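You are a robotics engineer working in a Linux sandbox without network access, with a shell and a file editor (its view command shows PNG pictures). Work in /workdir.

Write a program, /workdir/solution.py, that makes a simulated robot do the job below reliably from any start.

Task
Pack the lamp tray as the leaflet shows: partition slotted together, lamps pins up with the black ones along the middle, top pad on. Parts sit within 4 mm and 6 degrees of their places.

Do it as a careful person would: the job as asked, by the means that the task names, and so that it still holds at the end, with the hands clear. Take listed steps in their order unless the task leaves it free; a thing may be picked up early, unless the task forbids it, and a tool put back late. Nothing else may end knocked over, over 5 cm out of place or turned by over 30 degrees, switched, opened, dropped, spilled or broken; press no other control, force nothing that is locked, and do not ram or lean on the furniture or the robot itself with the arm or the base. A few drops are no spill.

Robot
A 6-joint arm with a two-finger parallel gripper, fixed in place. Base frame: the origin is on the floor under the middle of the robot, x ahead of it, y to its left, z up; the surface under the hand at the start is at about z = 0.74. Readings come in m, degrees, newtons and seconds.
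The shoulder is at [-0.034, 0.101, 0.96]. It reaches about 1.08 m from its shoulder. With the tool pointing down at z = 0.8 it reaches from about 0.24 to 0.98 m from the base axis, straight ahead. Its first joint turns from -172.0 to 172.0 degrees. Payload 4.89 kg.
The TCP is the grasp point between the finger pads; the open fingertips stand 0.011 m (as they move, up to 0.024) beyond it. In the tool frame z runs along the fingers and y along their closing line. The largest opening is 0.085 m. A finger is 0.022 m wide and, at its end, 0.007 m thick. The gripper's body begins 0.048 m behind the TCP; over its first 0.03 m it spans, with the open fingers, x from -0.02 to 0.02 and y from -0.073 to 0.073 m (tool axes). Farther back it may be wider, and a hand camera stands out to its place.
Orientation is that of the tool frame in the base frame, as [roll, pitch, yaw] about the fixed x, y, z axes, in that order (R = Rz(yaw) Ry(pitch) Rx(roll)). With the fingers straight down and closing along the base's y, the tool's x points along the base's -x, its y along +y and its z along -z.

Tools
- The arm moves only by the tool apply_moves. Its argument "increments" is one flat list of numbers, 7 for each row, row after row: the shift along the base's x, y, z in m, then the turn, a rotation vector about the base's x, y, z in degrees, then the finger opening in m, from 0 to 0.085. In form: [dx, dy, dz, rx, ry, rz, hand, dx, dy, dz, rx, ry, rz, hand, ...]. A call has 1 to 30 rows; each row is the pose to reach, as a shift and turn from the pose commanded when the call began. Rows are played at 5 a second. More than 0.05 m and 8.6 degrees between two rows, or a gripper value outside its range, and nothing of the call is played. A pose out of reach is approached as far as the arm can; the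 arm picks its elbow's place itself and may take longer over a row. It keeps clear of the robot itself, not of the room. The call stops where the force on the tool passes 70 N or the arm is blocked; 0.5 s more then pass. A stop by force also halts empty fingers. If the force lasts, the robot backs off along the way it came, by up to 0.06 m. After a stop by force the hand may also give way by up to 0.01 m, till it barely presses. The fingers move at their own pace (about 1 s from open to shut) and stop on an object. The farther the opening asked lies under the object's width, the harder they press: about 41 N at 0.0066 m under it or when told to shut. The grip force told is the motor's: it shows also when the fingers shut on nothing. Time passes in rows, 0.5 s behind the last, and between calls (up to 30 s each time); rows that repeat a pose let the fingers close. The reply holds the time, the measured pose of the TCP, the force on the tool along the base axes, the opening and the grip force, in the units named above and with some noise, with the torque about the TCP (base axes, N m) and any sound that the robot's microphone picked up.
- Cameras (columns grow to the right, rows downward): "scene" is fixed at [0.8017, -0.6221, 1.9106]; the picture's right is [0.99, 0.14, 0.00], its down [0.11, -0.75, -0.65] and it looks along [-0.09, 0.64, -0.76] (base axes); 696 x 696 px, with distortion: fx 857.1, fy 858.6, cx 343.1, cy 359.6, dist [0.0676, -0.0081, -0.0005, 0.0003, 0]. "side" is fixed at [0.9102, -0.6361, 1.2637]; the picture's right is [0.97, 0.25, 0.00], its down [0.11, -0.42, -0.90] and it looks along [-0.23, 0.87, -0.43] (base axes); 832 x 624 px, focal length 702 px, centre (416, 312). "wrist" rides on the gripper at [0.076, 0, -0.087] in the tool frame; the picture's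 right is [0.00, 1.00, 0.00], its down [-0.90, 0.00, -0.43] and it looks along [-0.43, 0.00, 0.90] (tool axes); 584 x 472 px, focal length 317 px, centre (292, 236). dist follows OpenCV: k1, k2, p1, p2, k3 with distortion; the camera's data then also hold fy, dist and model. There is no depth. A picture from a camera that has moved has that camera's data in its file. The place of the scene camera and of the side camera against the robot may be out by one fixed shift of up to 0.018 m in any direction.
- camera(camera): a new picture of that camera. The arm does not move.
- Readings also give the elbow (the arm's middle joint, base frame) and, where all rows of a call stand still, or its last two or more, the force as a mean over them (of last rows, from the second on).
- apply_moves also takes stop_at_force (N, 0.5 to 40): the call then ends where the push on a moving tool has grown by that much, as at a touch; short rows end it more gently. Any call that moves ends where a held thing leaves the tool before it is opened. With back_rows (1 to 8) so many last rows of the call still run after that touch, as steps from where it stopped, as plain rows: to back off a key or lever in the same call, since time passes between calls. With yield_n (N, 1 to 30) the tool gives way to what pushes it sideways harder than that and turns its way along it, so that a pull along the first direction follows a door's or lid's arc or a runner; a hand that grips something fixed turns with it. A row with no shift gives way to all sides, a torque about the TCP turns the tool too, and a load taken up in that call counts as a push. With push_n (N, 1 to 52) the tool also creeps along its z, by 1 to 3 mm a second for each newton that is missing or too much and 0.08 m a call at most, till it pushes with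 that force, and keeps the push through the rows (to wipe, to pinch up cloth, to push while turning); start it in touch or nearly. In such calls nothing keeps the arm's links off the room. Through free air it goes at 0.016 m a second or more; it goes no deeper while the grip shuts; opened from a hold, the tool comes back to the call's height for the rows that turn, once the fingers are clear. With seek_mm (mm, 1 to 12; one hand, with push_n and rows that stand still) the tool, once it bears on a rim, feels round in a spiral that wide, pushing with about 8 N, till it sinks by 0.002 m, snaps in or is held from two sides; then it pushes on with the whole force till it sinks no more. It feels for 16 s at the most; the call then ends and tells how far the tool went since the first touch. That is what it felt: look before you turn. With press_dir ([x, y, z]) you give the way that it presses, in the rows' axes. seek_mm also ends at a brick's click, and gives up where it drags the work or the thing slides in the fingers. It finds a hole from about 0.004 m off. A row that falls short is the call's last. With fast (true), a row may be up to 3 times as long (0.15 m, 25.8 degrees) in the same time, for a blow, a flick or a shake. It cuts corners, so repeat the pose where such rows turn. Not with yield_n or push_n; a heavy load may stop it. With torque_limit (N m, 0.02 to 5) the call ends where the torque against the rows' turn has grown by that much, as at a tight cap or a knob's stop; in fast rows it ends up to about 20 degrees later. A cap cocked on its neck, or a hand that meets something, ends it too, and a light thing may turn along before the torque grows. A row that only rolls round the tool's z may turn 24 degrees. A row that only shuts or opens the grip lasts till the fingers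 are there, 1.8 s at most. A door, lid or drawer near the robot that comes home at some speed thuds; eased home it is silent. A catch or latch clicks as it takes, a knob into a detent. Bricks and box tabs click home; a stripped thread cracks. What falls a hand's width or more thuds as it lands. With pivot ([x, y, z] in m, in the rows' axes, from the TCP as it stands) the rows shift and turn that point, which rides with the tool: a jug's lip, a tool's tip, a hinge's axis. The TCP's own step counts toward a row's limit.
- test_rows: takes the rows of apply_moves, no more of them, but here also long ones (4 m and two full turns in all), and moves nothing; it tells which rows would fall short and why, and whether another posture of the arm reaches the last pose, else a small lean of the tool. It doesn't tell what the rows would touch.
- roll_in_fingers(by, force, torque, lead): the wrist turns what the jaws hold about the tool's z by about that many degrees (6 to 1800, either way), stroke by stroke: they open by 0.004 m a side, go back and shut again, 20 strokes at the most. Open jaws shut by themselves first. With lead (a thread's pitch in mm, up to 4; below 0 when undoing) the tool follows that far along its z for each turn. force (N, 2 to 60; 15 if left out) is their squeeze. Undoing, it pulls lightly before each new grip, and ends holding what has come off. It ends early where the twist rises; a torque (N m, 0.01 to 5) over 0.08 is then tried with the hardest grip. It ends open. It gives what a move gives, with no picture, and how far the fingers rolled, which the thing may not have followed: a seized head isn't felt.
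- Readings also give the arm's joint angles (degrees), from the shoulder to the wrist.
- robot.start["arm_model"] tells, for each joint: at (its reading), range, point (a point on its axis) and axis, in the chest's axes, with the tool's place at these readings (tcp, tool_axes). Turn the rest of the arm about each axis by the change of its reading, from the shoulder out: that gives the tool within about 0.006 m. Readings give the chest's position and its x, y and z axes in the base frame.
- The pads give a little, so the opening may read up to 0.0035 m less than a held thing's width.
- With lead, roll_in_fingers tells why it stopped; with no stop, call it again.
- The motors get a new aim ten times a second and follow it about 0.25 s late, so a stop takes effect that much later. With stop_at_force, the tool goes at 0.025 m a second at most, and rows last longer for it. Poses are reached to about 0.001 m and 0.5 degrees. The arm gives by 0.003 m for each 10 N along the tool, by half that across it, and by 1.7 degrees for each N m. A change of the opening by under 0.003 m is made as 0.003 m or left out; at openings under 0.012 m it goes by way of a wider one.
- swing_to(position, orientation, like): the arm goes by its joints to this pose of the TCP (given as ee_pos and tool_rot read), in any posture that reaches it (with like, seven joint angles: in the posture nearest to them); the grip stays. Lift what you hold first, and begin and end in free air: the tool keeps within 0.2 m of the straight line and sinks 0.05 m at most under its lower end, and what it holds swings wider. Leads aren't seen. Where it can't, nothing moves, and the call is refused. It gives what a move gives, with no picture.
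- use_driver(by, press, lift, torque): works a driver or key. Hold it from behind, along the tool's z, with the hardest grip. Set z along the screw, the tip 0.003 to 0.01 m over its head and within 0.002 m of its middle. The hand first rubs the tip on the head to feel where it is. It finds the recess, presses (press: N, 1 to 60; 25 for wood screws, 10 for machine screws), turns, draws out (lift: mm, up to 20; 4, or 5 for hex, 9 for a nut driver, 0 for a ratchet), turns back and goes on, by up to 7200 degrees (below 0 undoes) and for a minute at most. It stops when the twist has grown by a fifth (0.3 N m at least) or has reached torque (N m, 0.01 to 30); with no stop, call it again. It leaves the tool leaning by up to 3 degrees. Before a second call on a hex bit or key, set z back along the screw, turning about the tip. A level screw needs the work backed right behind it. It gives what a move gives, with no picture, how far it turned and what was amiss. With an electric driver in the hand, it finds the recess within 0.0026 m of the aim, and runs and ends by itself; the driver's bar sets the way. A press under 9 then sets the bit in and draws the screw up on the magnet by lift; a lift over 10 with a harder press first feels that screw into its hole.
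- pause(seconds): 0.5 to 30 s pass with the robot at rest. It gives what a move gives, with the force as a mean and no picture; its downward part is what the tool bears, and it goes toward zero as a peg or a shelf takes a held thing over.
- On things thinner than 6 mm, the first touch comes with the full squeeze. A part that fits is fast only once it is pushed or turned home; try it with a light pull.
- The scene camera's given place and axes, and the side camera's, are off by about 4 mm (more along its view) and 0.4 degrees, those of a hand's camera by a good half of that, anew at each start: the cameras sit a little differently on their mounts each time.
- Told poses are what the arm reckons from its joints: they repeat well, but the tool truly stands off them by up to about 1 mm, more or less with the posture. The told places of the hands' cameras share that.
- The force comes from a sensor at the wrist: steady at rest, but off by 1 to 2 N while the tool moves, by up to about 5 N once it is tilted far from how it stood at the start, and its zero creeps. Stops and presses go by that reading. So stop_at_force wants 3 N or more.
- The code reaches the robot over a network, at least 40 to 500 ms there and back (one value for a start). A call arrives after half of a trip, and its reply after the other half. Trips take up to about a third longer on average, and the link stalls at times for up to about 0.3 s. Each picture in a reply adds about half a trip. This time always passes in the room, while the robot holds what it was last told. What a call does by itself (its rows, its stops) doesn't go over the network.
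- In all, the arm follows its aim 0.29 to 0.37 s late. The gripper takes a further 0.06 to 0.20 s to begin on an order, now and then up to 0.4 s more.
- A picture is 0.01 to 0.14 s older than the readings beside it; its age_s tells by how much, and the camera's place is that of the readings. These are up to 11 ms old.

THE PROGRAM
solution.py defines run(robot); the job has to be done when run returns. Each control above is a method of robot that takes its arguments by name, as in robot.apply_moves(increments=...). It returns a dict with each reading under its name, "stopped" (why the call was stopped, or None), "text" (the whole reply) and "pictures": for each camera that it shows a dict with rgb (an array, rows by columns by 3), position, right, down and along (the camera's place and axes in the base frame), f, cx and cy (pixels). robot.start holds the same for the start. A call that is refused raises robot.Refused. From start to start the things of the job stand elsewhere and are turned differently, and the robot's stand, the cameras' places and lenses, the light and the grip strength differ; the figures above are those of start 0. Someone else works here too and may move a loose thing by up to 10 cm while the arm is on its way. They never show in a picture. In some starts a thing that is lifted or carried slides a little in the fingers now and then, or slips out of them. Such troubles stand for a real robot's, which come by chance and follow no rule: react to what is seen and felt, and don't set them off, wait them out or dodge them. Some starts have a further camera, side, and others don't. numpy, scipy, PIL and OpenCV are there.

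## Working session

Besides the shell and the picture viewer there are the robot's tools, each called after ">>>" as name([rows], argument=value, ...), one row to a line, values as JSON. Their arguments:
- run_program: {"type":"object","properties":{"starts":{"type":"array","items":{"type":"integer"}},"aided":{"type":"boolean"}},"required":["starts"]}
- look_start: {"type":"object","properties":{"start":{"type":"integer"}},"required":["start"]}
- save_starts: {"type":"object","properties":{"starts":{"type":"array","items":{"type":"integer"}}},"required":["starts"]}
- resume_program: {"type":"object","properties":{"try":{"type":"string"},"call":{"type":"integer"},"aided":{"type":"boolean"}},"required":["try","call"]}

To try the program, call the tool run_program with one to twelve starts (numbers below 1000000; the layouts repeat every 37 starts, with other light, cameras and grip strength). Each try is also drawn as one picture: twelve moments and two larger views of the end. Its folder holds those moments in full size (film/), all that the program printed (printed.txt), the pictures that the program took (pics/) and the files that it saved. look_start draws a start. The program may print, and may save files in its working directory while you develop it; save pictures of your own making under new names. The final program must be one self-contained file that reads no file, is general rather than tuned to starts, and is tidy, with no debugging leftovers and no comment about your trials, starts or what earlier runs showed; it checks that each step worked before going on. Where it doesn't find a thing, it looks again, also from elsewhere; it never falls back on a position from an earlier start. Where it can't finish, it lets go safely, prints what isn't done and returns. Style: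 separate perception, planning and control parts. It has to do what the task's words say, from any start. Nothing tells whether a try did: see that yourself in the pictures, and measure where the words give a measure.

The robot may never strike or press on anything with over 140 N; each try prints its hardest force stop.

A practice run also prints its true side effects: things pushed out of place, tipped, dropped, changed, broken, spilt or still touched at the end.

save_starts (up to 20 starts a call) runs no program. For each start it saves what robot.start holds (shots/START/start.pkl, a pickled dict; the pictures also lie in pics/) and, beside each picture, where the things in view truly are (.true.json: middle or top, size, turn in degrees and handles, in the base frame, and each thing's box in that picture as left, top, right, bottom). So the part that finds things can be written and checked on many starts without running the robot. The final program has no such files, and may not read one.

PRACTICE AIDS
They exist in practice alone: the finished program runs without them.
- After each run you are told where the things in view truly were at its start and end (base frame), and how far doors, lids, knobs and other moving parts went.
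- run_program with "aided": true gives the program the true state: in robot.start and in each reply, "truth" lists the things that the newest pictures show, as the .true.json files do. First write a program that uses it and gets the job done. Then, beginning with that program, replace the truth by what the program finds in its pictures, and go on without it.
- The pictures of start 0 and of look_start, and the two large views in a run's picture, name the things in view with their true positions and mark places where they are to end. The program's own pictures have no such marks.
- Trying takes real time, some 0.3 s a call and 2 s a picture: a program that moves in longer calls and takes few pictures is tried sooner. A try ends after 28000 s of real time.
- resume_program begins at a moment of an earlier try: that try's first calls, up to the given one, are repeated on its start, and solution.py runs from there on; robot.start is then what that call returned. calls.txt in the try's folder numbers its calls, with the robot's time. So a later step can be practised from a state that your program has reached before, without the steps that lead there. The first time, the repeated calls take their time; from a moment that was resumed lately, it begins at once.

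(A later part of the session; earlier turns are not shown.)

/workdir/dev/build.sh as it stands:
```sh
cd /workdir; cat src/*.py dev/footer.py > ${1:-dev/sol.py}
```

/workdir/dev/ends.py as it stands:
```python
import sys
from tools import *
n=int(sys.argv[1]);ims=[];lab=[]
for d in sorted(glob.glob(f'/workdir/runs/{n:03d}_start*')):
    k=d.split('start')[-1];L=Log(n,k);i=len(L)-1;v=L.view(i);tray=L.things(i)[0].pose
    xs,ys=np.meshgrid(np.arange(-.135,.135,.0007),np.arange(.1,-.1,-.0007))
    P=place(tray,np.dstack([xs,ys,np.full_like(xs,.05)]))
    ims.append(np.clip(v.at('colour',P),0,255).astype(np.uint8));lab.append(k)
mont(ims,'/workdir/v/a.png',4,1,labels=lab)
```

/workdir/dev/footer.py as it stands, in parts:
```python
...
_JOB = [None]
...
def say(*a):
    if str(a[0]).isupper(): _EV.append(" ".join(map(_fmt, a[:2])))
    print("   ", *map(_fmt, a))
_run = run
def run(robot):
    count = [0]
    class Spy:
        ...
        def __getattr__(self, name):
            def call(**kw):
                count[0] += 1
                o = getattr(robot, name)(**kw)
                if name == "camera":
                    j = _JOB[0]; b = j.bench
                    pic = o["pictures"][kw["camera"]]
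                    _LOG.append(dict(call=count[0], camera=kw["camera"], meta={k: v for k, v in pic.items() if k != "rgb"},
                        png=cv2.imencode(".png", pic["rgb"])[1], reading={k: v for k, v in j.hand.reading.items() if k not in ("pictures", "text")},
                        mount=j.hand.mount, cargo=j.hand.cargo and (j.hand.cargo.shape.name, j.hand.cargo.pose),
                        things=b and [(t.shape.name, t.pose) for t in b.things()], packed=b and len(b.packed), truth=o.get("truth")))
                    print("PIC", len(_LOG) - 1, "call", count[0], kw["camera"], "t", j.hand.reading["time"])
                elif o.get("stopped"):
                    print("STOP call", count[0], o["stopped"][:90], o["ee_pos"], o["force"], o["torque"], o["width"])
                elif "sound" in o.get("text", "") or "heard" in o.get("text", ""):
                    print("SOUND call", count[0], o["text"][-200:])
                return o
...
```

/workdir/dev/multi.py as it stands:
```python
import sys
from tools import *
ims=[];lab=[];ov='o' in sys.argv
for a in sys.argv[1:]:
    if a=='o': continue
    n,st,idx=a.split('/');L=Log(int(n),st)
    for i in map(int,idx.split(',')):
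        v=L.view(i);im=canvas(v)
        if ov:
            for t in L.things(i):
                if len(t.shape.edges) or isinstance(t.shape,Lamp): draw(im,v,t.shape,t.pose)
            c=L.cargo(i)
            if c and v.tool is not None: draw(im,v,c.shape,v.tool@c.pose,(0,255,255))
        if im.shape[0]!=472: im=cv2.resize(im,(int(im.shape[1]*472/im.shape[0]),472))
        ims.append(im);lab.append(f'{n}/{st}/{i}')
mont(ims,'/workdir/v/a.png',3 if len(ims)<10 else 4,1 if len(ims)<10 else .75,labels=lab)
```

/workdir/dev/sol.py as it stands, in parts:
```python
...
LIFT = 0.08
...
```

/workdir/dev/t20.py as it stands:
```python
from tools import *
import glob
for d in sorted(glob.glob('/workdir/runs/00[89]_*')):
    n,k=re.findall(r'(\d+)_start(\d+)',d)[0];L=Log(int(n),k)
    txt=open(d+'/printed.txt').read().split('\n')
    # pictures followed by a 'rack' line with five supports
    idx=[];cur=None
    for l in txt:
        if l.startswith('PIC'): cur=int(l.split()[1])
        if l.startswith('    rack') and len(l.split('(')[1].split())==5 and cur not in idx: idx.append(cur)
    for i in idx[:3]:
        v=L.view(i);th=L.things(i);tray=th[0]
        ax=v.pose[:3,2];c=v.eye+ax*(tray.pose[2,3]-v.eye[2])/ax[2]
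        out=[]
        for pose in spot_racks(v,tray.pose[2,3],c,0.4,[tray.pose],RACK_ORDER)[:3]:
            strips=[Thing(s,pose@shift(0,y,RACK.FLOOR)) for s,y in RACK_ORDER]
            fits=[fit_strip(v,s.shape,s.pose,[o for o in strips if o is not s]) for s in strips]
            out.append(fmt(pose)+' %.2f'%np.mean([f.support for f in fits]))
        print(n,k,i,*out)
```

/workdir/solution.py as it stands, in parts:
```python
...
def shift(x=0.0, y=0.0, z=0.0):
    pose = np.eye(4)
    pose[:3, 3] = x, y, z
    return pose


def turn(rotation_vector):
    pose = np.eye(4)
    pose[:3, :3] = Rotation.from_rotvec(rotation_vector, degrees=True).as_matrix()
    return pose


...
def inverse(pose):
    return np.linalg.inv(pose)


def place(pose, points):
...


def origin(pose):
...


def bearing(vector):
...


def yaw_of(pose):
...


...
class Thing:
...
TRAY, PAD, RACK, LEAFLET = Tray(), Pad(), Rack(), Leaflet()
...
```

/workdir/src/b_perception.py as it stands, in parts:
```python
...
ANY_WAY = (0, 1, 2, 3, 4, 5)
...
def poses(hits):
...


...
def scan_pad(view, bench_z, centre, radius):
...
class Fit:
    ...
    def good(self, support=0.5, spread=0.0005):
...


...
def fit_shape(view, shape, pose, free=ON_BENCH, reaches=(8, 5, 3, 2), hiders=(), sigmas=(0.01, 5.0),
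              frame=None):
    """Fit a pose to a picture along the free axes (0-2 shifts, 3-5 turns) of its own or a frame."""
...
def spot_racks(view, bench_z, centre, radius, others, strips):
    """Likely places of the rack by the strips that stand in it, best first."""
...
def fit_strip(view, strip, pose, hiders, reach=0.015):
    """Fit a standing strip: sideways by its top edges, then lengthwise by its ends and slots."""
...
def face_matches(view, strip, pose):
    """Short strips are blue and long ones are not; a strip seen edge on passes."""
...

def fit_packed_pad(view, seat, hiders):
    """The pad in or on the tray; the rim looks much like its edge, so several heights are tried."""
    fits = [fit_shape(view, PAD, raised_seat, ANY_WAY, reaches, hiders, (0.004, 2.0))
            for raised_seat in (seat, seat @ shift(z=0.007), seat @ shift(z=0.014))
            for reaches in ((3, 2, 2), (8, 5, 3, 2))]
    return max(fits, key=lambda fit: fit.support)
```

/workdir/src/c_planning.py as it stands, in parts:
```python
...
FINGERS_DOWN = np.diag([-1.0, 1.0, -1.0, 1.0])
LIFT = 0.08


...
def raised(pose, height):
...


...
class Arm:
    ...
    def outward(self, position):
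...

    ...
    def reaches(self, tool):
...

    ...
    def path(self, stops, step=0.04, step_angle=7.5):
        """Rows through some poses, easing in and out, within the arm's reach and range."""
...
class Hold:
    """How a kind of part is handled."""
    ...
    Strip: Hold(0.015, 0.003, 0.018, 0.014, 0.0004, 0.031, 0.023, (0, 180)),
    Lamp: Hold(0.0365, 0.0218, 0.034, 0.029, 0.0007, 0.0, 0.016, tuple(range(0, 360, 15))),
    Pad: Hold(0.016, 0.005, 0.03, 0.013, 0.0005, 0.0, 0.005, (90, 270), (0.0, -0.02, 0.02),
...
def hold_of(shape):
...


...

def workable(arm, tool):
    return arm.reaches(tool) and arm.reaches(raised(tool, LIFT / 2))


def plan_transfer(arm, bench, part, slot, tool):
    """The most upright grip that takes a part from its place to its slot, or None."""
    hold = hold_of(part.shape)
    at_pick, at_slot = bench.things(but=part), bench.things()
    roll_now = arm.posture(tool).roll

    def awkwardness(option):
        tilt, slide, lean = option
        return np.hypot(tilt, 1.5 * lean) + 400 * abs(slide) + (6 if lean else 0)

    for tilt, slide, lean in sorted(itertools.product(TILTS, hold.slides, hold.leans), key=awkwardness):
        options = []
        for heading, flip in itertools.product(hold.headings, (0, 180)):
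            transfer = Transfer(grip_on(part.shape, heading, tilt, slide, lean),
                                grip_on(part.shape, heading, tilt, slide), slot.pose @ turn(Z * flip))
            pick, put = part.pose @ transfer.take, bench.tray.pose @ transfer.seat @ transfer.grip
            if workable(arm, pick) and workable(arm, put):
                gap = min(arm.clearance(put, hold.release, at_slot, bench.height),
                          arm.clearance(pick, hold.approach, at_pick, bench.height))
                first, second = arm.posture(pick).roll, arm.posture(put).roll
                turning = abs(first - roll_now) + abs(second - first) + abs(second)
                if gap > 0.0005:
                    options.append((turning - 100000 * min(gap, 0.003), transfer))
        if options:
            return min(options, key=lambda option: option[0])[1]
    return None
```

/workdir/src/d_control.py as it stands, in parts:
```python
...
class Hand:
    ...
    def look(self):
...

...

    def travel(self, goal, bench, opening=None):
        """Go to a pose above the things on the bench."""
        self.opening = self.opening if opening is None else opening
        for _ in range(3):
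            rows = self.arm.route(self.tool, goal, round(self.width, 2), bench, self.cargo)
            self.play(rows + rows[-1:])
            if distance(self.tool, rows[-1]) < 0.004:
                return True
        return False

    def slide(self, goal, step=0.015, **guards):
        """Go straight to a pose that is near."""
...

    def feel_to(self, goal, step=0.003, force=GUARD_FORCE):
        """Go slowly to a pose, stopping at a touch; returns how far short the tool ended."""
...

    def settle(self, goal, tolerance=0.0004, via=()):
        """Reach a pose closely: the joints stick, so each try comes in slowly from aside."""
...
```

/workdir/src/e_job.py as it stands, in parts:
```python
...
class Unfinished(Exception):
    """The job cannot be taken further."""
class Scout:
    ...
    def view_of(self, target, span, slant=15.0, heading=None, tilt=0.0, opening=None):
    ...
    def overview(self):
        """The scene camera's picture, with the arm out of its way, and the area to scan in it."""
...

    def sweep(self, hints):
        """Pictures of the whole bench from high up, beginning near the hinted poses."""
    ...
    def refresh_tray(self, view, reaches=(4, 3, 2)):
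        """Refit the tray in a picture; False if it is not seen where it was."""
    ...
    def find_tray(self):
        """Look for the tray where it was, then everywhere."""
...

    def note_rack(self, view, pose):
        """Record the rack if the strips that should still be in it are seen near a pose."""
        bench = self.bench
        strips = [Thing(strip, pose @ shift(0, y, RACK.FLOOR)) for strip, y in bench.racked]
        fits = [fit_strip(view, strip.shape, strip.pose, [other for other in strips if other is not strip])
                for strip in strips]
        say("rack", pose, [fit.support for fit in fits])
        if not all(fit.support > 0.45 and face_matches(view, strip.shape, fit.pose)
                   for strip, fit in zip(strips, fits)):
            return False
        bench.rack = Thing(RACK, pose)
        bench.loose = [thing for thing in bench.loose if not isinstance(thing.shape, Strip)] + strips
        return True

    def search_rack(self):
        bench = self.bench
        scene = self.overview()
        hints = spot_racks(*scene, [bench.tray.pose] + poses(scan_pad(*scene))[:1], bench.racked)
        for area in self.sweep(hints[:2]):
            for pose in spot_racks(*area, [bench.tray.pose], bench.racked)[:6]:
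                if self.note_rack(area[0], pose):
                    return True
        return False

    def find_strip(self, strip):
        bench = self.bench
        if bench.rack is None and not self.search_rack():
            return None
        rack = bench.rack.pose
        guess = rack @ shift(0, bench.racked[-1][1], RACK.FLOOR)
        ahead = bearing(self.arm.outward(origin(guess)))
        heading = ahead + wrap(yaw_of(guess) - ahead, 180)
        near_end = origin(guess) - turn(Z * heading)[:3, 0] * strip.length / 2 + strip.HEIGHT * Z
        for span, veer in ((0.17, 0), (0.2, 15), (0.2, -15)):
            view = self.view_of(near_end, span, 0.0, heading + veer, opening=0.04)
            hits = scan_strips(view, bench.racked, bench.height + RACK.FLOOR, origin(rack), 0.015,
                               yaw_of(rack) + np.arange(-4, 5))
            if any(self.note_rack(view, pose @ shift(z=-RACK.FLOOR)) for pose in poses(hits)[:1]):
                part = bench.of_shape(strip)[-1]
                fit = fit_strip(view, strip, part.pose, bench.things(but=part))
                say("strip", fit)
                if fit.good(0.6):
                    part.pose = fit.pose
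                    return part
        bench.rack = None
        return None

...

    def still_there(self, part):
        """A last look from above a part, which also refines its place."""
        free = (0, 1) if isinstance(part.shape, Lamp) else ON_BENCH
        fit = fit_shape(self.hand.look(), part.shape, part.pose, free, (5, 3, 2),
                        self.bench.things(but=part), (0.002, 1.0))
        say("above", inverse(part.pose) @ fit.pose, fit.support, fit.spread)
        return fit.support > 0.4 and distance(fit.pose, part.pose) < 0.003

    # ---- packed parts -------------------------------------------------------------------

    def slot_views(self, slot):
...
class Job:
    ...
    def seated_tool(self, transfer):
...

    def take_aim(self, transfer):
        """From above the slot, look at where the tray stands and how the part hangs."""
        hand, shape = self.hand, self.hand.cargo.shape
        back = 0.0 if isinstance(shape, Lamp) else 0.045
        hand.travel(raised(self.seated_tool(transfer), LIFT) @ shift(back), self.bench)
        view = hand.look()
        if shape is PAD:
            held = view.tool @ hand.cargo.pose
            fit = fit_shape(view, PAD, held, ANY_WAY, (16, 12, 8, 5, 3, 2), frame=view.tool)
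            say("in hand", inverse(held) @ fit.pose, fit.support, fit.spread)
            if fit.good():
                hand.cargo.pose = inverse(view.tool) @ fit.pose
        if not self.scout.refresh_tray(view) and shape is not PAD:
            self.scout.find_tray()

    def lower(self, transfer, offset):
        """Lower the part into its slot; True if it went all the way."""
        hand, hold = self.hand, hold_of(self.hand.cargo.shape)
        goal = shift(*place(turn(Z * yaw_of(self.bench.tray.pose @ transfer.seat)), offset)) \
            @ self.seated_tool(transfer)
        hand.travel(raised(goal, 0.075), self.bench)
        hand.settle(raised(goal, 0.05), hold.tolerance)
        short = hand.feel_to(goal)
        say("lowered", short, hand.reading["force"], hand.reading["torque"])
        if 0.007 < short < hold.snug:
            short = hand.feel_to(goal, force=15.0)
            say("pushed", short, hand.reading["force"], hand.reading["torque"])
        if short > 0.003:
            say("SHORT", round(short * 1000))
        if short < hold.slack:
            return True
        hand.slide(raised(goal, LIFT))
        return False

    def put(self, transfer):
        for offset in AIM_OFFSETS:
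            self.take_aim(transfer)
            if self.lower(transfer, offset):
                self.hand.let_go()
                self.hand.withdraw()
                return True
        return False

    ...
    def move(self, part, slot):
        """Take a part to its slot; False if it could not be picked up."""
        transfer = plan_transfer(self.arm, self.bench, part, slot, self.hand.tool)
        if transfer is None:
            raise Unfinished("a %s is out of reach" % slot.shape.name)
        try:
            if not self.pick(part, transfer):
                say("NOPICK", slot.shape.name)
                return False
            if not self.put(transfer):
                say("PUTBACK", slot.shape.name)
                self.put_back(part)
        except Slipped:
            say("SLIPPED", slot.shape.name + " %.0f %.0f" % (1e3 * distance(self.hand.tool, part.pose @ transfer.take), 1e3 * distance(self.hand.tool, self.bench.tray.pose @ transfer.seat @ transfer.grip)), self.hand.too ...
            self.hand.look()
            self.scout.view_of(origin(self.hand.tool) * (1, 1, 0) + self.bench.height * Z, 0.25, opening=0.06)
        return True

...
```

View /workdir/v/a.png

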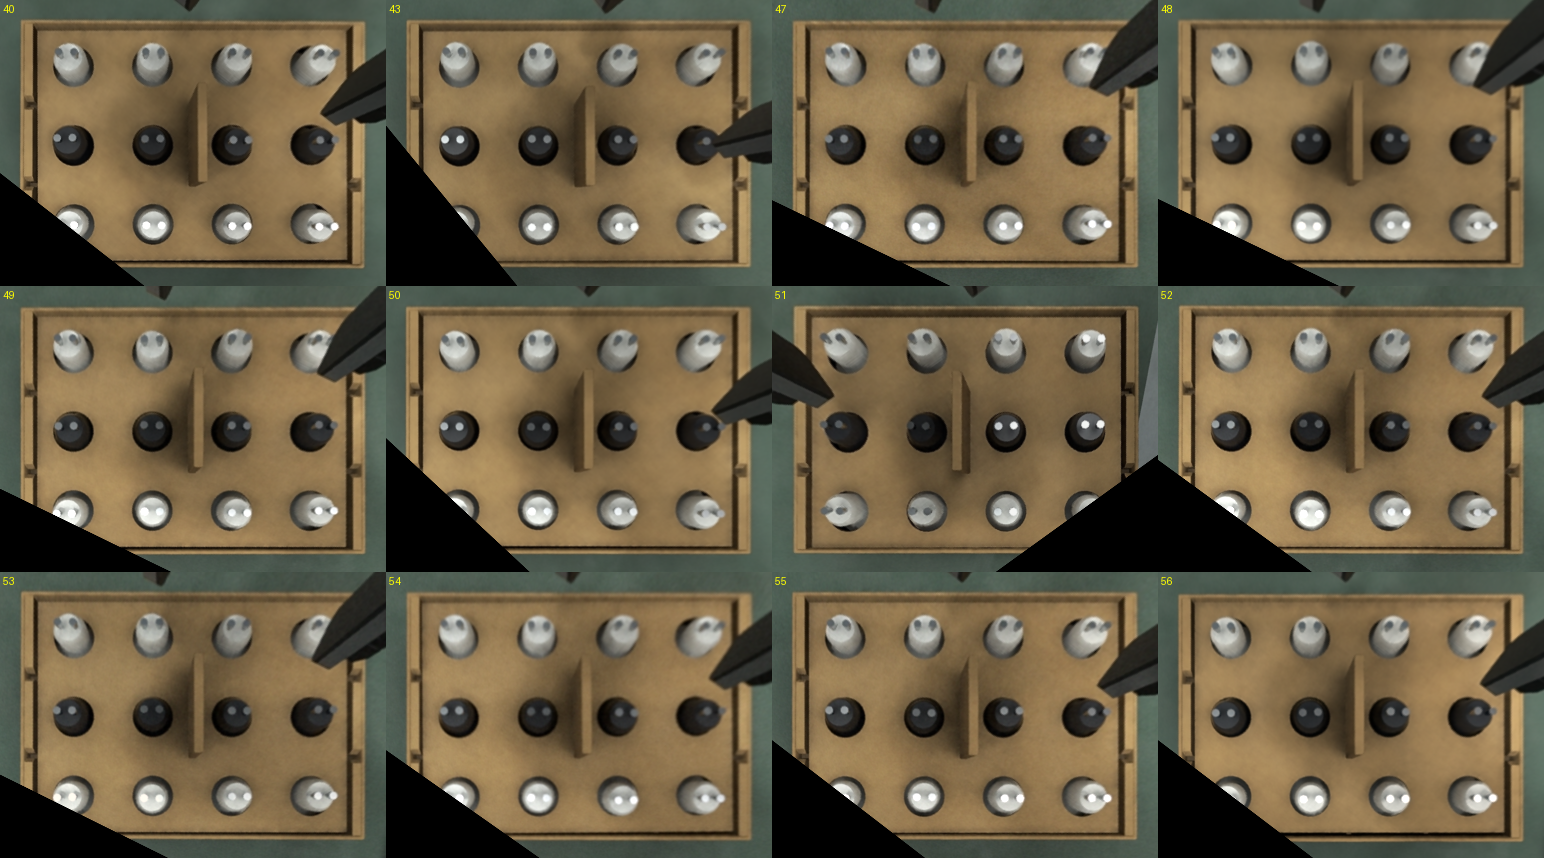

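```bash
cd /workdir && for k in 56 49 52; do grep -B1 "in hand" runs/010_start$k/printed.txt | grep PIC | head -1; done; grep -B3 -A3 "SHORT 1[67]" runs/010_start51/printed.txt | cut -c1-230 | head -40; grep -v "^ *$" runs/010_start53/printed.txt | sed -n 10,75p | cut -c1-110 | grep -v "(0.[0-4]"
```

```text
PIC 93 call 397 wrist t 794.7
PIC 92 call 396 wrist t 895.0
PIC 110 call 446 wrist t 987.5
    tray [0.2 -0.1 0.0 | 0.0 0.0 -0.0] 0.9292 0.0000
STOP call 387 stopped in row 14: the force on the tool changed by as much as was asked; the commanded po [0.4975, -0.027, 0.8222] [0.2, -0.4, 1.0] [0.1, 0.07, 0.03] 0.0148
    lowered 0.0167 (0.2000 -0.5000 0.3000) (0.1000 0.0500 0.0200)
    SHORT 17
PIC 87 call 391 wrist t 860.9
    tray [-0.1 0.3 0.0 | 0.0 0.0 -0.0] 0.9324 0.0000
STOP call 394 stopped in row 15: the force on the tool changed by as much as was asked; the commanded po [0.4975, -0.027, 0.8215] [0.0, -0.4, 0.2] [0.1, 0.05, 0.03] 0.0148
    lowered 0.0160 (0.2000 -0.4000 -1.0000) (0.0400 0.0300 0.0200)
    SHORT 16
PIC 88 call 398 wrist t 875.5
    tray [-0.1 -0.3 0.0 | 0.0 0.0 0.0] 0.9423 0.0000
STOP call 401 stopped in row 14: the force on the tool changed by as much as was asked; the commanded po [0.4972, -0.0255, 0.8217] [-0.4, -0.1, 0.4] [0.06, 0.0, 0.03] 0.0148
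    lowered 0.0162 (0.3000 -0.5000 -0.5000) (0.0800 0.0600 0.0300)
    SHORT 16
PIC 89 call 405 wrist t 890.0
    tray [-0.2 0.3 0.0 | 0.0 0.0 0.0] 0.9393 0.0000
STOP call 408 stopped in row 15: the force on the tool changed by as much as was asked; the commanded po [0.4959, -0.0273, 0.8214] [-0.8, -0.1, 1.3] [0.06, -0.03, 0.01] 0.0148
    lowered 0.0159 (-0.4000 0.0000 0.1000) (0.0200 0.0000 0.0100)
    SHORT 16
PIC 90 call 414 wrist t 908.5
    tray [-0.2 0.1 0.0 | 0.0 0.0 0.0] 0.9798 0.0000
    packed white lamp [0.2 1.5 0.0 | 0.0 0.0 36.0] 0.2831
--
    tray [0.2 0.1 0.0 | 0.0 0.0 -0.0] 0.9969 0.0000
    packed top pad [-0.5 -1.0 -0.6 | -0.1 -0.0 0.0] 1.0000
                                                                                                                                                                                                                                      
SUMMARY packed 18 events ['NOPICK white lamp', 'NOTFOUND white lamp', 'SHORT 17', 'SHORT 16', 'SHORT 16', 'SHORT 16']
cpu 23.119865139999998 calls 445 pics 99
    calibrated [-1.4 1.3 -0.0 | 0.3 -0.1 -0.1] [742.1 234.1 739.3 | 0.0 0.0 135.1] 0.8118
PIC 8 call 17 scene t 36.8
    scene offset [-0.01939636  0.00456392  0.        ] 0.4673
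PIC 9 call 18 scene t 36.8
PIC 10 call 20 wrist t 43.5
PIC 11 call 22 wrist t 50.2
    rack [806.7 -5.5 739.3 | 0.0 0.0 122.0] (0.8810 0.8500 0.7143 0.3721 0.0000)
    rack [834.7 16.5 739.3 | 0.0 0.0 -56.0] (0.9286 0.6129 0.6667 0.4821 0.5000)
PIC 12 call 24 wrist t 57.1
    rack [834.7 14.5 739.3 | 0.0 0.0 -57.0] (0.6000 0.6250 0.8800 0.7097 0.0000)
PIC 13 call 26 wrist t 60.1
    rack [834.7 14.5 739.3 | 0.0 0.0 -57.0] (0.6000 0.5778 0.9103 0.6667 0.0000)
PIC 14 call 28 wrist t 63.3
    rack [832.7 16.5 739.3 | 0.0 0.0 -57.0] (0.5714 0.4694 0.6522 0.6923 0.0000)
    NOTFOUND long strip
PIC 15 call 30 scene t 67.7
PIC 16 call 32 wrist t 73.5
PIC 17 call 34 wrist t 80.2
    rack [826.7 -35.5 739.3 | 0.0 0.0 -58.0] (0.6849 0.9778 0.9867 0.8974 0.0000)
PIC 18 call 36 wrist t 85.8
PIC 19 call 38 wrist t 90.9
PIC 20 call 40 wrist t 97.7
    rack [977.8 120.1 739.3 | 0.0 0.0 -44.0] (0.5000 0.1236 0.0000 0.0000 0.0000)
    rack [957.8 146.1 739.3 | 0.0 0.0 132.0] (0.5556 0.0000 0.2000 0.0606 0.1731)
    rack [805.8 -3.9 739.3 | 0.0 0.0 122.0] (0.9041 0.8444 0.0000 0.0000 0.0000)
PIC 21 call 42 wrist t 102.5
    rack [977.6 142.2 739.3 | 0.0 0.0 134.0] (0.5000 0.1556 0.0667 0.1346 0.0000)
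    rack [979.6 140.2 739.3 | 0.0 0.0 134.0] (0.5000 0.1444 0.0556 0.1154 0.0000)
PIC 22 call 44 wrist t 109.0
PIC 23 call 46 wrist t 114.2
PIC 24 call 48 wrist t 119.4
PIC 25 call 50 wrist t 126.2
PIC 26 call 52 wrist t 131.1
PIC 27 call 54 wrist t 138.4
    rack [825.5 -34.5 739.3 | 0.0 0.0 -58.0] (0.9000 0.8333 0.8667 0.9118 1.0000)
PIC 28 call 56 wrist t 143.1
    rack [825.5 -34.5 739.3 | 0.0 0.0 -57.0] (1.0000 0.9643 0.8039 0.9200 0.9615)
    strip Fit([882.2 3.8 747.3 | 0.0 0.0 -57.4] 0.96 0.11mm)
PIC 29 call 58 wrist t 145.9
    above [0.7 -0.1 0.0 | 0.0 0.0 0.0] 0.9362 0.0002
    gripped 0.0029
PIC 30 call 65 wrist t 161.9
    tray [0.1 0.2 0.0 | 0.0 0.0 0.0] 1.0000 0.0000
    lowered 0.0008 (-0.2000 0.4000 1.1000) (-0.0800 -0.0300 0.0200)
PIC 31 call 73 wrist t 182.7
    tray [-0.1 -0.1 0.0 | 0.0 0.0 0.1] 0.9330 0.0000
    packed long strip [0.0 0.0 0.0 | 0.0 -0.5 -0.0] 0.7700
PIC 32 call 75 wrist t 187.9
    rack [825.5 -34.5 739.3 | 0.0 0.0 -57.0] (1.0000 0.9038 0.8654 0.9038)
```

```bash
cd /workdir && python3 dev/multi.py o 10/56/93 10/49/92 10/52/110 10/53/9,10,11 10/51/86,87,90 && cp v/a.png v/b.png
```

```text
(no output)
```

View /workdir/v/b.png

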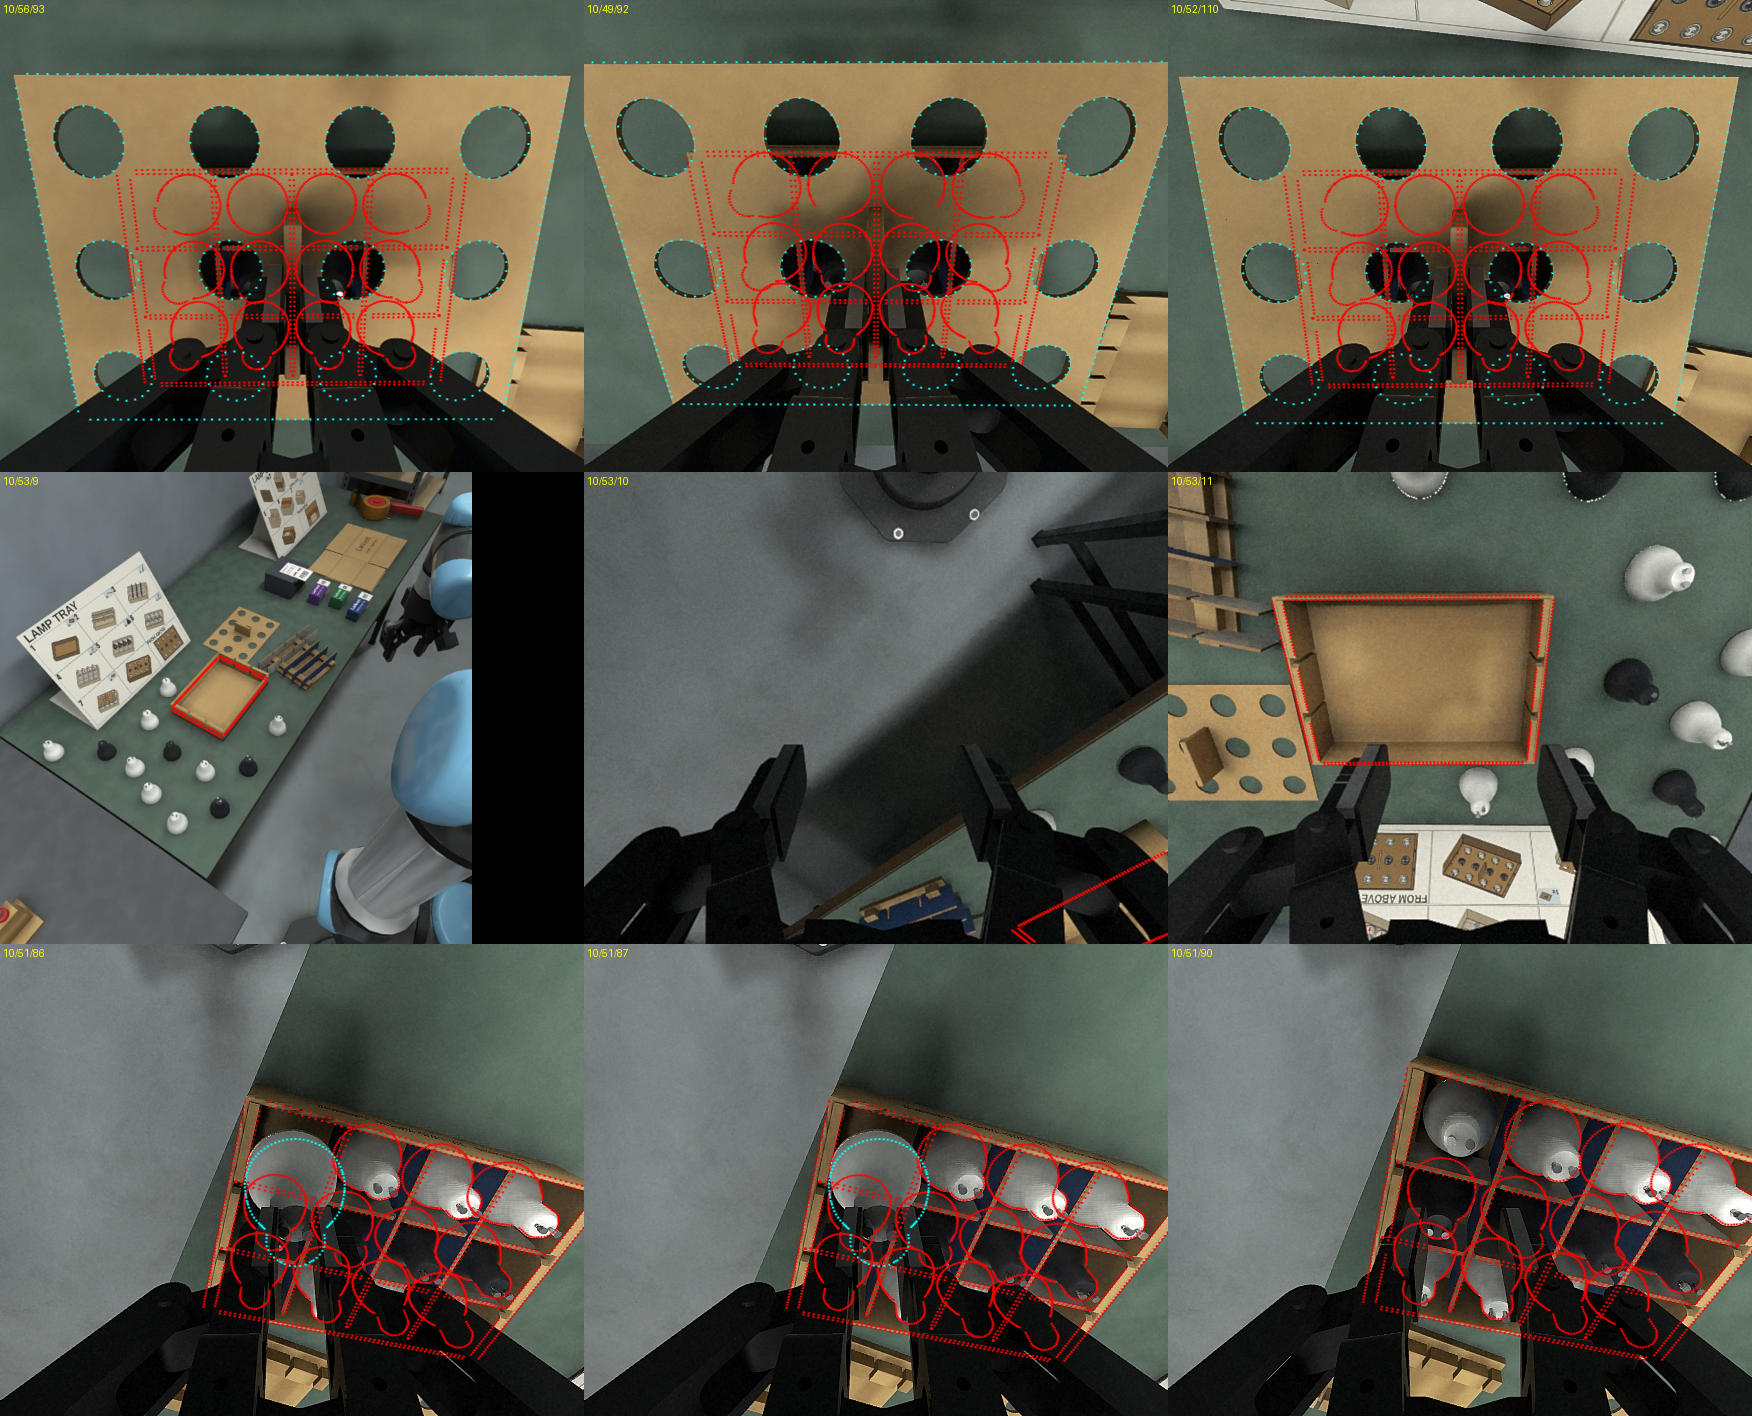

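```bash
cd /workdir
for d in runs/00[789]_* runs/010_*; do grep -H -B3 "left the tool" $d/printed.txt | grep -v "PIC\|above" | sed 's/stopped in row/row/; s/the held thing left the tool; the commanded pose is now the measured one//' | cut -c6-150; done; grep -A12 "gripped" runs/010_start51/printed.txt | grep -B4 "STOP call 387" | cut -c1-100; python3 - <<'E'
import pickle
L=pickle.load(open('/workdir/runs/010_start51/log.pkl','rb'))
for i in (85,86,87): print(L[i]['reading']['width'],L[i]['reading']['grasp_force'],L[i]['reading']['force'])
E
```

```text
008_start6/printed.txt-    gripped 0.0218
008_start6/printed.txt:STOP call 273 row 6:  [0.7349, 0.5424, 0.8772] [-0.1, 0.2, -0.6] [-0.03, 0.0, 0.01] 0.0
009_start2/printed.txt-    gripped 0.0221
009_start2/printed.txt:STOP call 272 row 6:  [0.4537, 0.2464, 0.8278] [0.5, 0.2, -0.5] [-0.03, 0.1, 0.0] 0.0
009_start4/printed.txt-    gripped 0.0028
009_start4/printed.txt:STOP call 30 row 6:  [0.9648, -0.0626, 0.866] [-0.2, -0.1, 0.0] [0.02, -0.03, -0.01] 0.0

009_start4/printed.txt-    gripped 0.0028
009_start4/printed.txt:STOP call 109 row 6:  [0.8838, -0.1252, 0.8657] [0.1, -0.1, 0.2] [0.0, 0.02, -0.01] 0.0

009_start4/printed.txt-    gripped 0.0220
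009_start4/printed.txt:STOP call 416 row 12: the held thing left the tool; the commanded pose is now the measured on [0.706, 0.1659, 0.8836] [0.4
009_start6/printed.txt-    gripped 0.0030
009_start6/printed.txt:STOP call 52 row 6:  [0.9357, -0.1274, 0.8672] [-0.1, 0.8, -0.7] [-0.12, -0.01, 0.0] 0.0
009_start7/printed.txt-    gripped 0.0220
009_start7/printed.txt:STOP call 204 row 9:  [0.783, 0.1505, 0.8851] [0.0, -0.5, 0.2] [0.05, -0.01, 0.0] 0.0
010_start43/printed.txt-    gripped 0.0029
010_start43/printed.txt:STOP call 28 row 7:  [0.9624, -0.105, 0.8173] [-0.2, 0.1, -0.1] [0.0, -0.03, -0.01] 0.0
010_start48/printed.txt-    gripped 0.0027
010_start48/printed.txt:STOP call 89 row 7:  [0.7926, -0.0334, 0.8168] [-0.1, 0.3, -0.2] [-0.05, -0.02, -0.01] 0.0

010_start48/printed.txt-    gripped 0.0027
010_start48/printed.txt:STOP call 107 row 7:  [0.7933, -0.0337, 0.8157] [-0.1, 1.1, 0.5] [-0.16, 0.01, 0.01] 0.0

010_start48/printed.txt-    gripped 0.0219
010_start48/printed.txt:STOP call 171 row 6:  [0.5594, 0.1792, 0.8762] [-0.2, 0.6, 0.9] [-0.07, -0.02, 0.01] 0.0
010_start52/printed.txt-    gripped 0.0223
010_start52/printed.txt:STOP call 352 row 6:  [0.405, 0.2626, 0.825] [-0.3, 0.7, -0.1] [-0.11, -0.04, -0.02] 0.0053
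    above [0.7 -0.7 0.0 | 0.0 0.0 0.0] 1.0000 0.0001
    gripped 0.0223
PIC 86 call 381 wrist t 838.0
    tray [0.2 -0.1 0.0 | 0.0 0.0 -0.0] 0.9292 0.0000
STOP call 387 stopped in row 14: the force on the tool changed by as much as was asked; the commande
0.034 0.1 [0.3, -0.2, -0.3]
0.0148 31.6 [0.1, -0.2, -0.6]
0.0148 32.5 [0.8, -0.4, -0.7]
```

```bash
cd /workdir && python3 - <<'E'
p='src/c_planning.py';s=open(p).read()
s=s.replace("LIFT = 0.08\n","LIFT, HOVER = 0.09, 0.065\n")
s=s.replace("Lamp: Hold(0.0365, 0.0218, 0.034, 0.029, 0.0007, 0.0, 0.016,","Lamp: Hold(0.0365, 0.0218, 0.034, 0.029, 0.0007, 0.0, 0.026,")
s=s.replace('''def workable(arm, tool):
    return arm.reaches(tool) and arm.reaches(raised(tool, LIFT / 2))
''','''def workable(arm, tool, headroom):
    return arm.reaches(tool) and arm.reaches(raised(tool, headroom))
''')
s=s.replace("if workable(arm, pick) and workable(arm, put):","if workable(arm, pick, 0.04) and workable(arm, put, HOVER):")
open(p,'w').write(s)

p='src/e_job.py';s=open(p).read()
old=s[s.index("    def note_rack(self"):s.index("    def find_strip(self")]
new='''    def note_rack(self, view, pose):
        """Record the rack if the strips that should still be in it are seen at a pose."""
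        bench = self.bench
        strips, supports = check_rack(view, pose, bench.racked)
        say("rack", pose, supports)
        if min(supports) < 0.5:
            return False
        bench.rack = Thing(RACK, pose)
        bench.loose = [thing for thing in bench.loose if not isinstance(thing.shape, Strip)] + strips
        return True

    def search_rack(self):
        bench = self.bench
        scene = self.overview()
        hints = spot_racks(*scene, [bench.tray.pose] + poses(scan_pad(*scene))[:1], bench.racked)
        for area in self.sweep(hints[:2]):
            likely = [pose for pose in spot_racks(*area, [bench.tray.pose], bench.racked)[:6]
                      if np.mean(check_rack(area[0], pose, bench.racked)[1]) > 0.45]
            for middle in map(origin, likely[:1]):
                view = self.view_of(middle, 0.3, 10.0, opening=0.08)
                if any(self.note_rack(view, pose) for pose in
                       spot_racks(view, bench.height, middle, 0.1, [], bench.racked)[:3]):
                    return True
        return False

'''
s=s.replace(old,new)

old=s[s.index("    def take_aim(self"):s.index("    def put(self")]
new='''    def take_aim(self, transfer):
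        """From above the slot, look at where the tray stands."""
        hand = self.hand
        back = 0.045 if isinstance(hand.cargo.shape, Strip) else 0.0
        hand.travel(raised(self.seated_tool(transfer), LIFT) @ shift(back), self.bench)
        if hand.cargo.shape is PAD:
            self.scout.refresh_held_pad(hand.look())
            hand.settle(raised(self.seated_tool(transfer), HOVER))
            hand.feel_to(raised(self.seated_tool(transfer), 0.012))
            view = hand.look()
            self.scout.refresh_held_pad(view)
            found = self.scout.refresh_tray(view)
            hand.slide(raised(self.seated_tool(transfer), HOVER))
        else:
            found = self.scout.refresh_tray(hand.look())
        if not found:
            say("LOSTTRAY")
            self.scout.find_tray()

    def lower(self, transfer, offset):
        """Lower the part into its slot; True if it went all the way."""
        hand, hold = self.hand, hold_of(self.hand.cargo.shape)
        goal = shift(*place(turn(Z * yaw_of(self.bench.tray.pose @ transfer.seat)), offset)) \\
            @ self.seated_tool(transfer)
        hand.travel(raised(goal, LIFT), self.bench)
        hand.settle(raised(goal, HOVER), hold.tolerance)
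        short = hand.feel_to(goal)
        say("lowered", short, hand.reading["force"], hand.reading["torque"])
        if 0.007 < short < hold.snug:
            short = hand.feel_to(goal, force=15.0)
            say("pushed", short, hand.reading["force"], hand.reading["torque"])
        if short > 0.003:
            say("SHORT", round(short * 1000))
        if short < hold.slack:
            return True
        hand.slide(raised(goal, LIFT))
        return False

'''
s=s.replace(old,new)
s=s.replace('''    def still_there(self, part):''','''    def refresh_held_pad(self, view):
        cargo = self.hand.cargo
        fit = fit_shape(view, PAD, view.tool @ cargo.pose, ANY_WAY, (16, 12, 8, 5, 3, 2), frame=view.tool)
        say("in hand", inverse(view.tool @ cargo.pose) @ fit.pose, fit.support, fit.spread)
        if fit.good():
            cargo.pose = inverse(view.tool) @ fit.pose

    def still_there(self, part):''')
s=s.replace('''            if not self.put(transfer):
''','''            if not self.hand.holds_firmly() or not self.put(transfer):
''')
open(p,'w').write(s)

p='src/d_control.py';s=open(p).read()
s=s.replace('''    def travel(self, goal''','''    def holds_firmly(self):
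        """False if the part has slid so far that the fingers have only its tips."""
        return self.width > hold_of(self.cargo.shape).width - 0.002

    def travel(self, goal''')
open(p,'w').write(s)

p='src/b_perception.py';s=open(p).read()
s=s.replace('''def fit_packed_pad(''','''def check_rack(view, pose, racked):
    """The strips that stand in a rack at this pose, and how well the picture bears each out."""
    strips = [Thing(strip, pose @ shift(0, y, RACK.FLOOR)) for strip, y in racked]
    fits = [fit_strip(view, strip.shape, strip.pose, [other for other in strips if other is not strip])
            for strip in strips]
    return strips, [fit.support * face_matches(view, strip.shape, fit.pose)
                    for strip, fit in zip(strips, fits)]


def fit_packed_pad(''')
open(p,'w').write(s)

# fault injection (dev only)
p='dev/footer.py';s=open(p).read()
s=s.replace('''                count[0] += 1
                o = getattr(robot, name)(**kw)
''','''                count[0] += 1
                dropped = _inject(name, kw)
                o = getattr(robot, name)(**kw)
                if dropped:
                    count[0] += 1
                    o = robot.apply_moves(increments=[0, 0, 0, 0, 0, 0, 0.0])
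''')
s=s.replace("_run = run\n",'''import os as _os, json as _js, sys as _sys
_K = int(_os.getcwd().split("start")[-1]) if "start" in _os.getcwd() else 0
_RNG = np.random.default_rng(_K)
_CFG = _js.load(open("/workdir/dev/inject.json")) if _os.path.exists("/workdir/dev/inject.json") else {}
_CFG = _CFG if _K >= 900000 else {}
_DONE = set()
def _inject(name, kw):
    """practice only (start numbers from 900000): let the part go in mid-carry"""
    j = _JOB[0]
    if name != "apply_moves" or not _CFG or j is None or j.hand.cargo is None: return False
    f = _sys._getframe(2); names = []
    while f: names.append(f.f_code.co_name); f = f.f_back
    n = len(j.bench.packed)
    slots = _CFG["slots"][_K % len(_CFG["slots"])]
    if "travel" not in names or "take_aim" not in names or n in _DONE or n not in slots: return False
    _DONE.add(n)
    rows = np.array(kw["increments"]).reshape(-1, 7)
    r = int(_RNG.uniform(*_CFG["share"]) * len(rows))
    rows[r:, 6] = j.hand.width + 0.006
    rows = rows[:r + 4]
    kw["increments"] = rows.ravel().tolist()
    say("INJECT", j.hand.cargo.shape.name, r, origin(j.hand.tool) + rows[min(r + 1, len(rows) - 1), :3])
    return True
_run = run
''')
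open(p,'w').write(s)

p='src/e_job.py';s=open(p).read()
s=s.replace('''            self.hand.look()
            self.scout.view_of(origin(self.hand.tool) * (1, 1, 0) + self.bench.height * Z, 0.25, opening=0.06)
''','''            self.hand.look()
            spot = (origin(self.hand.tool) * 0.7 + origin(part.pose) * 0.3) * (1, 1, 0) + self.bench.height * Z
            for veer in (-70, 0, 70):
                self.scout.view_of(spot, 0.27, 8.0, bearing(self.arm.outward(spot)) + veer, 20, opening=0.08)
            if _CFG.get("stop"):
                raise Unfinished("dev stop")
''')
open(p,'w').write(s)
E
echo '{"slots": [[0],[1],[2],[3],[4],[0]], "share": [0.0, 0.7], "stop": 1}' > dev/inject.json; bash dev/build.sh solution.py; python3 dev/t20.py | head -2
```

```text
008 1 11 [898.6 -76.3 740.0 | 0.0 0.0 138.0] 0.28 [870.6 -52.3 740.0 | 0.0 0.0 -42.0] 0.18 [874.6 -102.3 740.0 | 0.0 0.0 138.0] 0.32
008 1 12 [898.7 -36.1 740.0 | 0.0 0.0 -42.0] 0.11 [920.7 -10.1 740.0 | 0.0 0.0 -42.0] 0.11 [872.7 -12.1 740.0 | 0.0 0.0 -42.0] 0.12
```

>>> run_program(starts=[900000,900001,900002,900003,900004,900005,900006,900007,900008,900009], aided=true)

```text
start 900000: the program ran to its end; ended at 83 s after 40 calls; force stops 0; side effects: none; picture: runs/011_start900000/film.png
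truly, at the start (base frame, m): lamp tray middle [0.742, 0.233, 0.764], turned -45.0 degrees; long partition strip middle [0.868, -0.022, 0.766], turned -47.0 degrees; long partition strip middle [0.893, 0.001, 0.766], turned -47.0 degrees; short partition strip middle [0.792, -0.091, 0.766], turned -47.0 degrees; short partition strip middle [0.817, -0.068, 0.766], turned -47.0 degrees; short partition strip middle [0.843, -0.045, 0.766], turned -47.0 degrees; white spot lamp middle [0.517, 0.226, 0.769], turned 57.0 degrees; white spot lamp middle [0.301, 0.354, 0.769], turned -12.0 degrees; white spot lamp middle [0.613, 0.16, 0.769], turned 88.0 degrees; white spot lamp middle [0.546, 0.419, 0.769], turned -85.0 degrees; black spot lamp middle [0.46, 0.316, 0.769], turned -47.0 degrees; black spot lamp middle [0.406, 0.436, 0.769], turned -19.0 degrees; black spot lamp middle [0.583, 0.329, 0.769], turned -21.0 degrees; black spot lamp middle [0.613, 0.483, 0.769], turned 103.0 degrees; white spot lamp middle [0.665, 0.411, 0.769], turned 44.0 degrees; white spot lamp middle [0.539, 0.562, 0.769], turned -164.0 degrees
truly, at the end (base frame, m): lamp tray middle [0.742, 0.233, 0.764], turned -45.0 degrees; long partition strip middle [0.868, -0.022, 0.766], turned -47.0 degrees; long partition strip middle [0.893, 0.002, 0.766], turned -47.0 degrees; short partition strip middle [0.792, -0.091, 0.766], turned -47.0 degrees; short partition strip middle [0.817, -0.068, 0.766], turned -47.0 degrees; short partition strip middle [0.843, -0.045, 0.766], turned -47.0 degrees; white spot lamp middle [0.517, 0.226, 0.769], turned 57.0 degrees; white spot lamp middle [0.301, 0.354, 0.769], turned -12.0 degrees; white spot lamp middle [0.613, 0.16, 0.769], turned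 88.0 degrees; white spot lamp middle [0.546, 0.419, 0.769], turned -85.0 degrees; black spot lamp middle [0.46, 0.316, 0.769], turned -47.0 degrees; black spot lamp middle [0.406, 0.436, 0.769], turned -19.0 degrees; black spot lamp middle [0.583, 0.329, 0.769], turned -21.0 degrees; black spot lamp middle [0.613, 0.483, 0.769], turned 103.0 degrees; white spot lamp middle [0.665, 0.411, 0.769], turned 44.0 degrees; white spot lamp middle [0.539, 0.562, 0.769], turned -164.0 degrees
                                                                                                                                                                                                                                                                                                                                                                                                                                                                                                                                                                                                                                                                                                                                                                                                                                                                                                                                                                                                                                                                                                                                                                                                                                                                                                                                                                                                                                                                                                                                                                                                                                                                                                                                                                                                                                                                                                                                                                                       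                                                                                                                                                                                                                                                                                                                                                                                                                                                                                        
SUMMARY packed 0 events ['INJECT long strip', 'SLIPPED long strip 148 189']
cpu 7.7690805549999995 calls 40 pics 18

start 900001: the program ran to its end; ended at 140 s after 62 calls; force stops 0; side effects: none; picture: runs/011_start900001/film.png
truly, at the start (base frame, m): lamp tray middle [0.826, 0.175, 0.764], turned -34.0 degrees; long partition strip middle [0.963, -0.112, 0.766], turned -40.0 degrees; long partition strip middle [0.985, -0.086, 0.766], turned -40.0 degrees; short partition strip middle [0.898, -0.191, 0.766], turned -40.0 degrees; short partition strip middle [0.92, -0.165, 0.766], turned -40.0 degrees; short partition strip middle [0.942, -0.139, 0.766], turned -40.0 degrees; white spot lamp middle [0.752, -0.009, 0.769], turned 85.0 degrees; white spot lamp middle [0.421, 0.289, 0.769], turned -177.0 degrees; white spot lamp middle [0.605, 0.077, 0.769], turned 72.0 degrees; white spot lamp middle [0.636, 0.534, 0.769], turned 83.0 degrees; black spot lamp middle [0.582, 0.178, 0.769], turned -37.0 degrees; black spot lamp middle [0.52, 0.38, 0.769], turned 20.0 degrees; black spot lamp middle [0.673, 0.285, 0.769], turned 56.0 degrees; black spot lamp middle [0.535, 0.279, 0.769], turned 138.0 degrees; white spot lamp middle [0.501, 0.217, 0.769], turned 135.0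 degrees; white spot lamp middle [0.625, 0.401, 0.769], turned 74.0 degrees
truly, at the end (base frame, m): lamp tray middle [0.826, 0.176, 0.764], turned -34.0 degrees; long partition strip middle [0.863, 0.074, 0.782], turned -38.0 degrees; long partition strip middle [0.841, 0.2, 0.762], turned -34.0 degrees; short partition strip middle [0.898, -0.191, 0.766], turned -40.0 degrees; short partition strip middle [0.92, -0.164, 0.766], turned -40.0 degrees; short partition strip middle [0.942, -0.138, 0.766], turned -40.0 degrees; white spot lamp middle [0.752, -0.009, 0.769], turned 85.0 degrees; white spot lamp middle [0.421, 0.289, 0.769], turned -177.0 degrees; white spot lamp middle [0.605, 0.077, 0.769], turned 72.0 degrees; white spot lamp middle [0.636, 0.534, 0.769], turned 83.0 degrees; black spot lamp middle [0.582, 0.178, 0.769], turned -37.0 degrees; black spot lamp middle [0.52, 0.38, 0.769], turned 20.0 degrees; black spot lamp middle [0.673, 0.285, 0.769], turned 56.0 degrees; black spot lamp middle [0.535, 0.279, 0.769], turned 138.0 degrees; white spot lamp middle [0.501, 0.217, 0.769], turned 135.0 degrees; white spot lamp middle [0.625, 0.401, 0.769], turned 74.0 degrees
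                                                                                                                                                                                                                                                                                                                                                                                                                                                                                                                                                                                                                                                                                                                                                                                                                                                                                                                                                                                                                                                                                                                                                                                                                                                                                                                                                                                                                                                                                                                                                                                                                                                                                                                                                                                                                                                                                                                                                                                                                                                                                                                                                                                                                                                                                                                                                                                                                                                                                        
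SUMMARY packed 1 events ['INJECT long strip', 'SLIPPED long strip 347 96']
cpu 8.09359775 calls 62 pics 22

start 900002: the program ran to its end; ended at 171 s after 80 calls; force stops 0; side effects: none; picture: runs/011_start900002/film.png
truly, at the start (base frame, m): lamp tray middle [0.591, 0.013, 0.764], turned 56.0 degrees; long partition strip middle [0.768, -0.154, 0.766], turned -48.0 degrees; long partition strip middle [0.793, -0.131, 0.766], turned -48.0 degrees; short partition strip middle [0.693, -0.223, 0.766], turned -48.0 degrees; short partition strip middle [0.718, -0.2, 0.766], turned -48.0 degrees; short partition strip middle [0.743, -0.177, 0.766], turned -48.0 degrees; white spot lamp middle [0.409, 0.084, 0.769], turned 153.0 degrees; white spot lamp middle [0.467, 0.16, 0.769], turned 126.0 degrees; white spot lamp middle [0.751, 0.152, 0.769], turned 108.0 degrees; white spot lamp middle [0.623, 0.543, 0.769], turned 113.0 degrees; black spot lamp middle [0.329, 0.21, 0.769], turned 178.0 degrees; black spot lamp middle [0.329, 0.351, 0.769], turned -71.0 degrees; black spot lamp middle [0.469, 0.372, 0.769], turned -76.0 degrees; black spot lamp middle [0.669, 0.217, 0.769], turned 93.0 degrees; white spot lamp middle [0.399, 0.421, 0.769], turned 46.0 degrees; white spot lamp middle [0.563, 0.253, 0.769], turned -153.0 degrees
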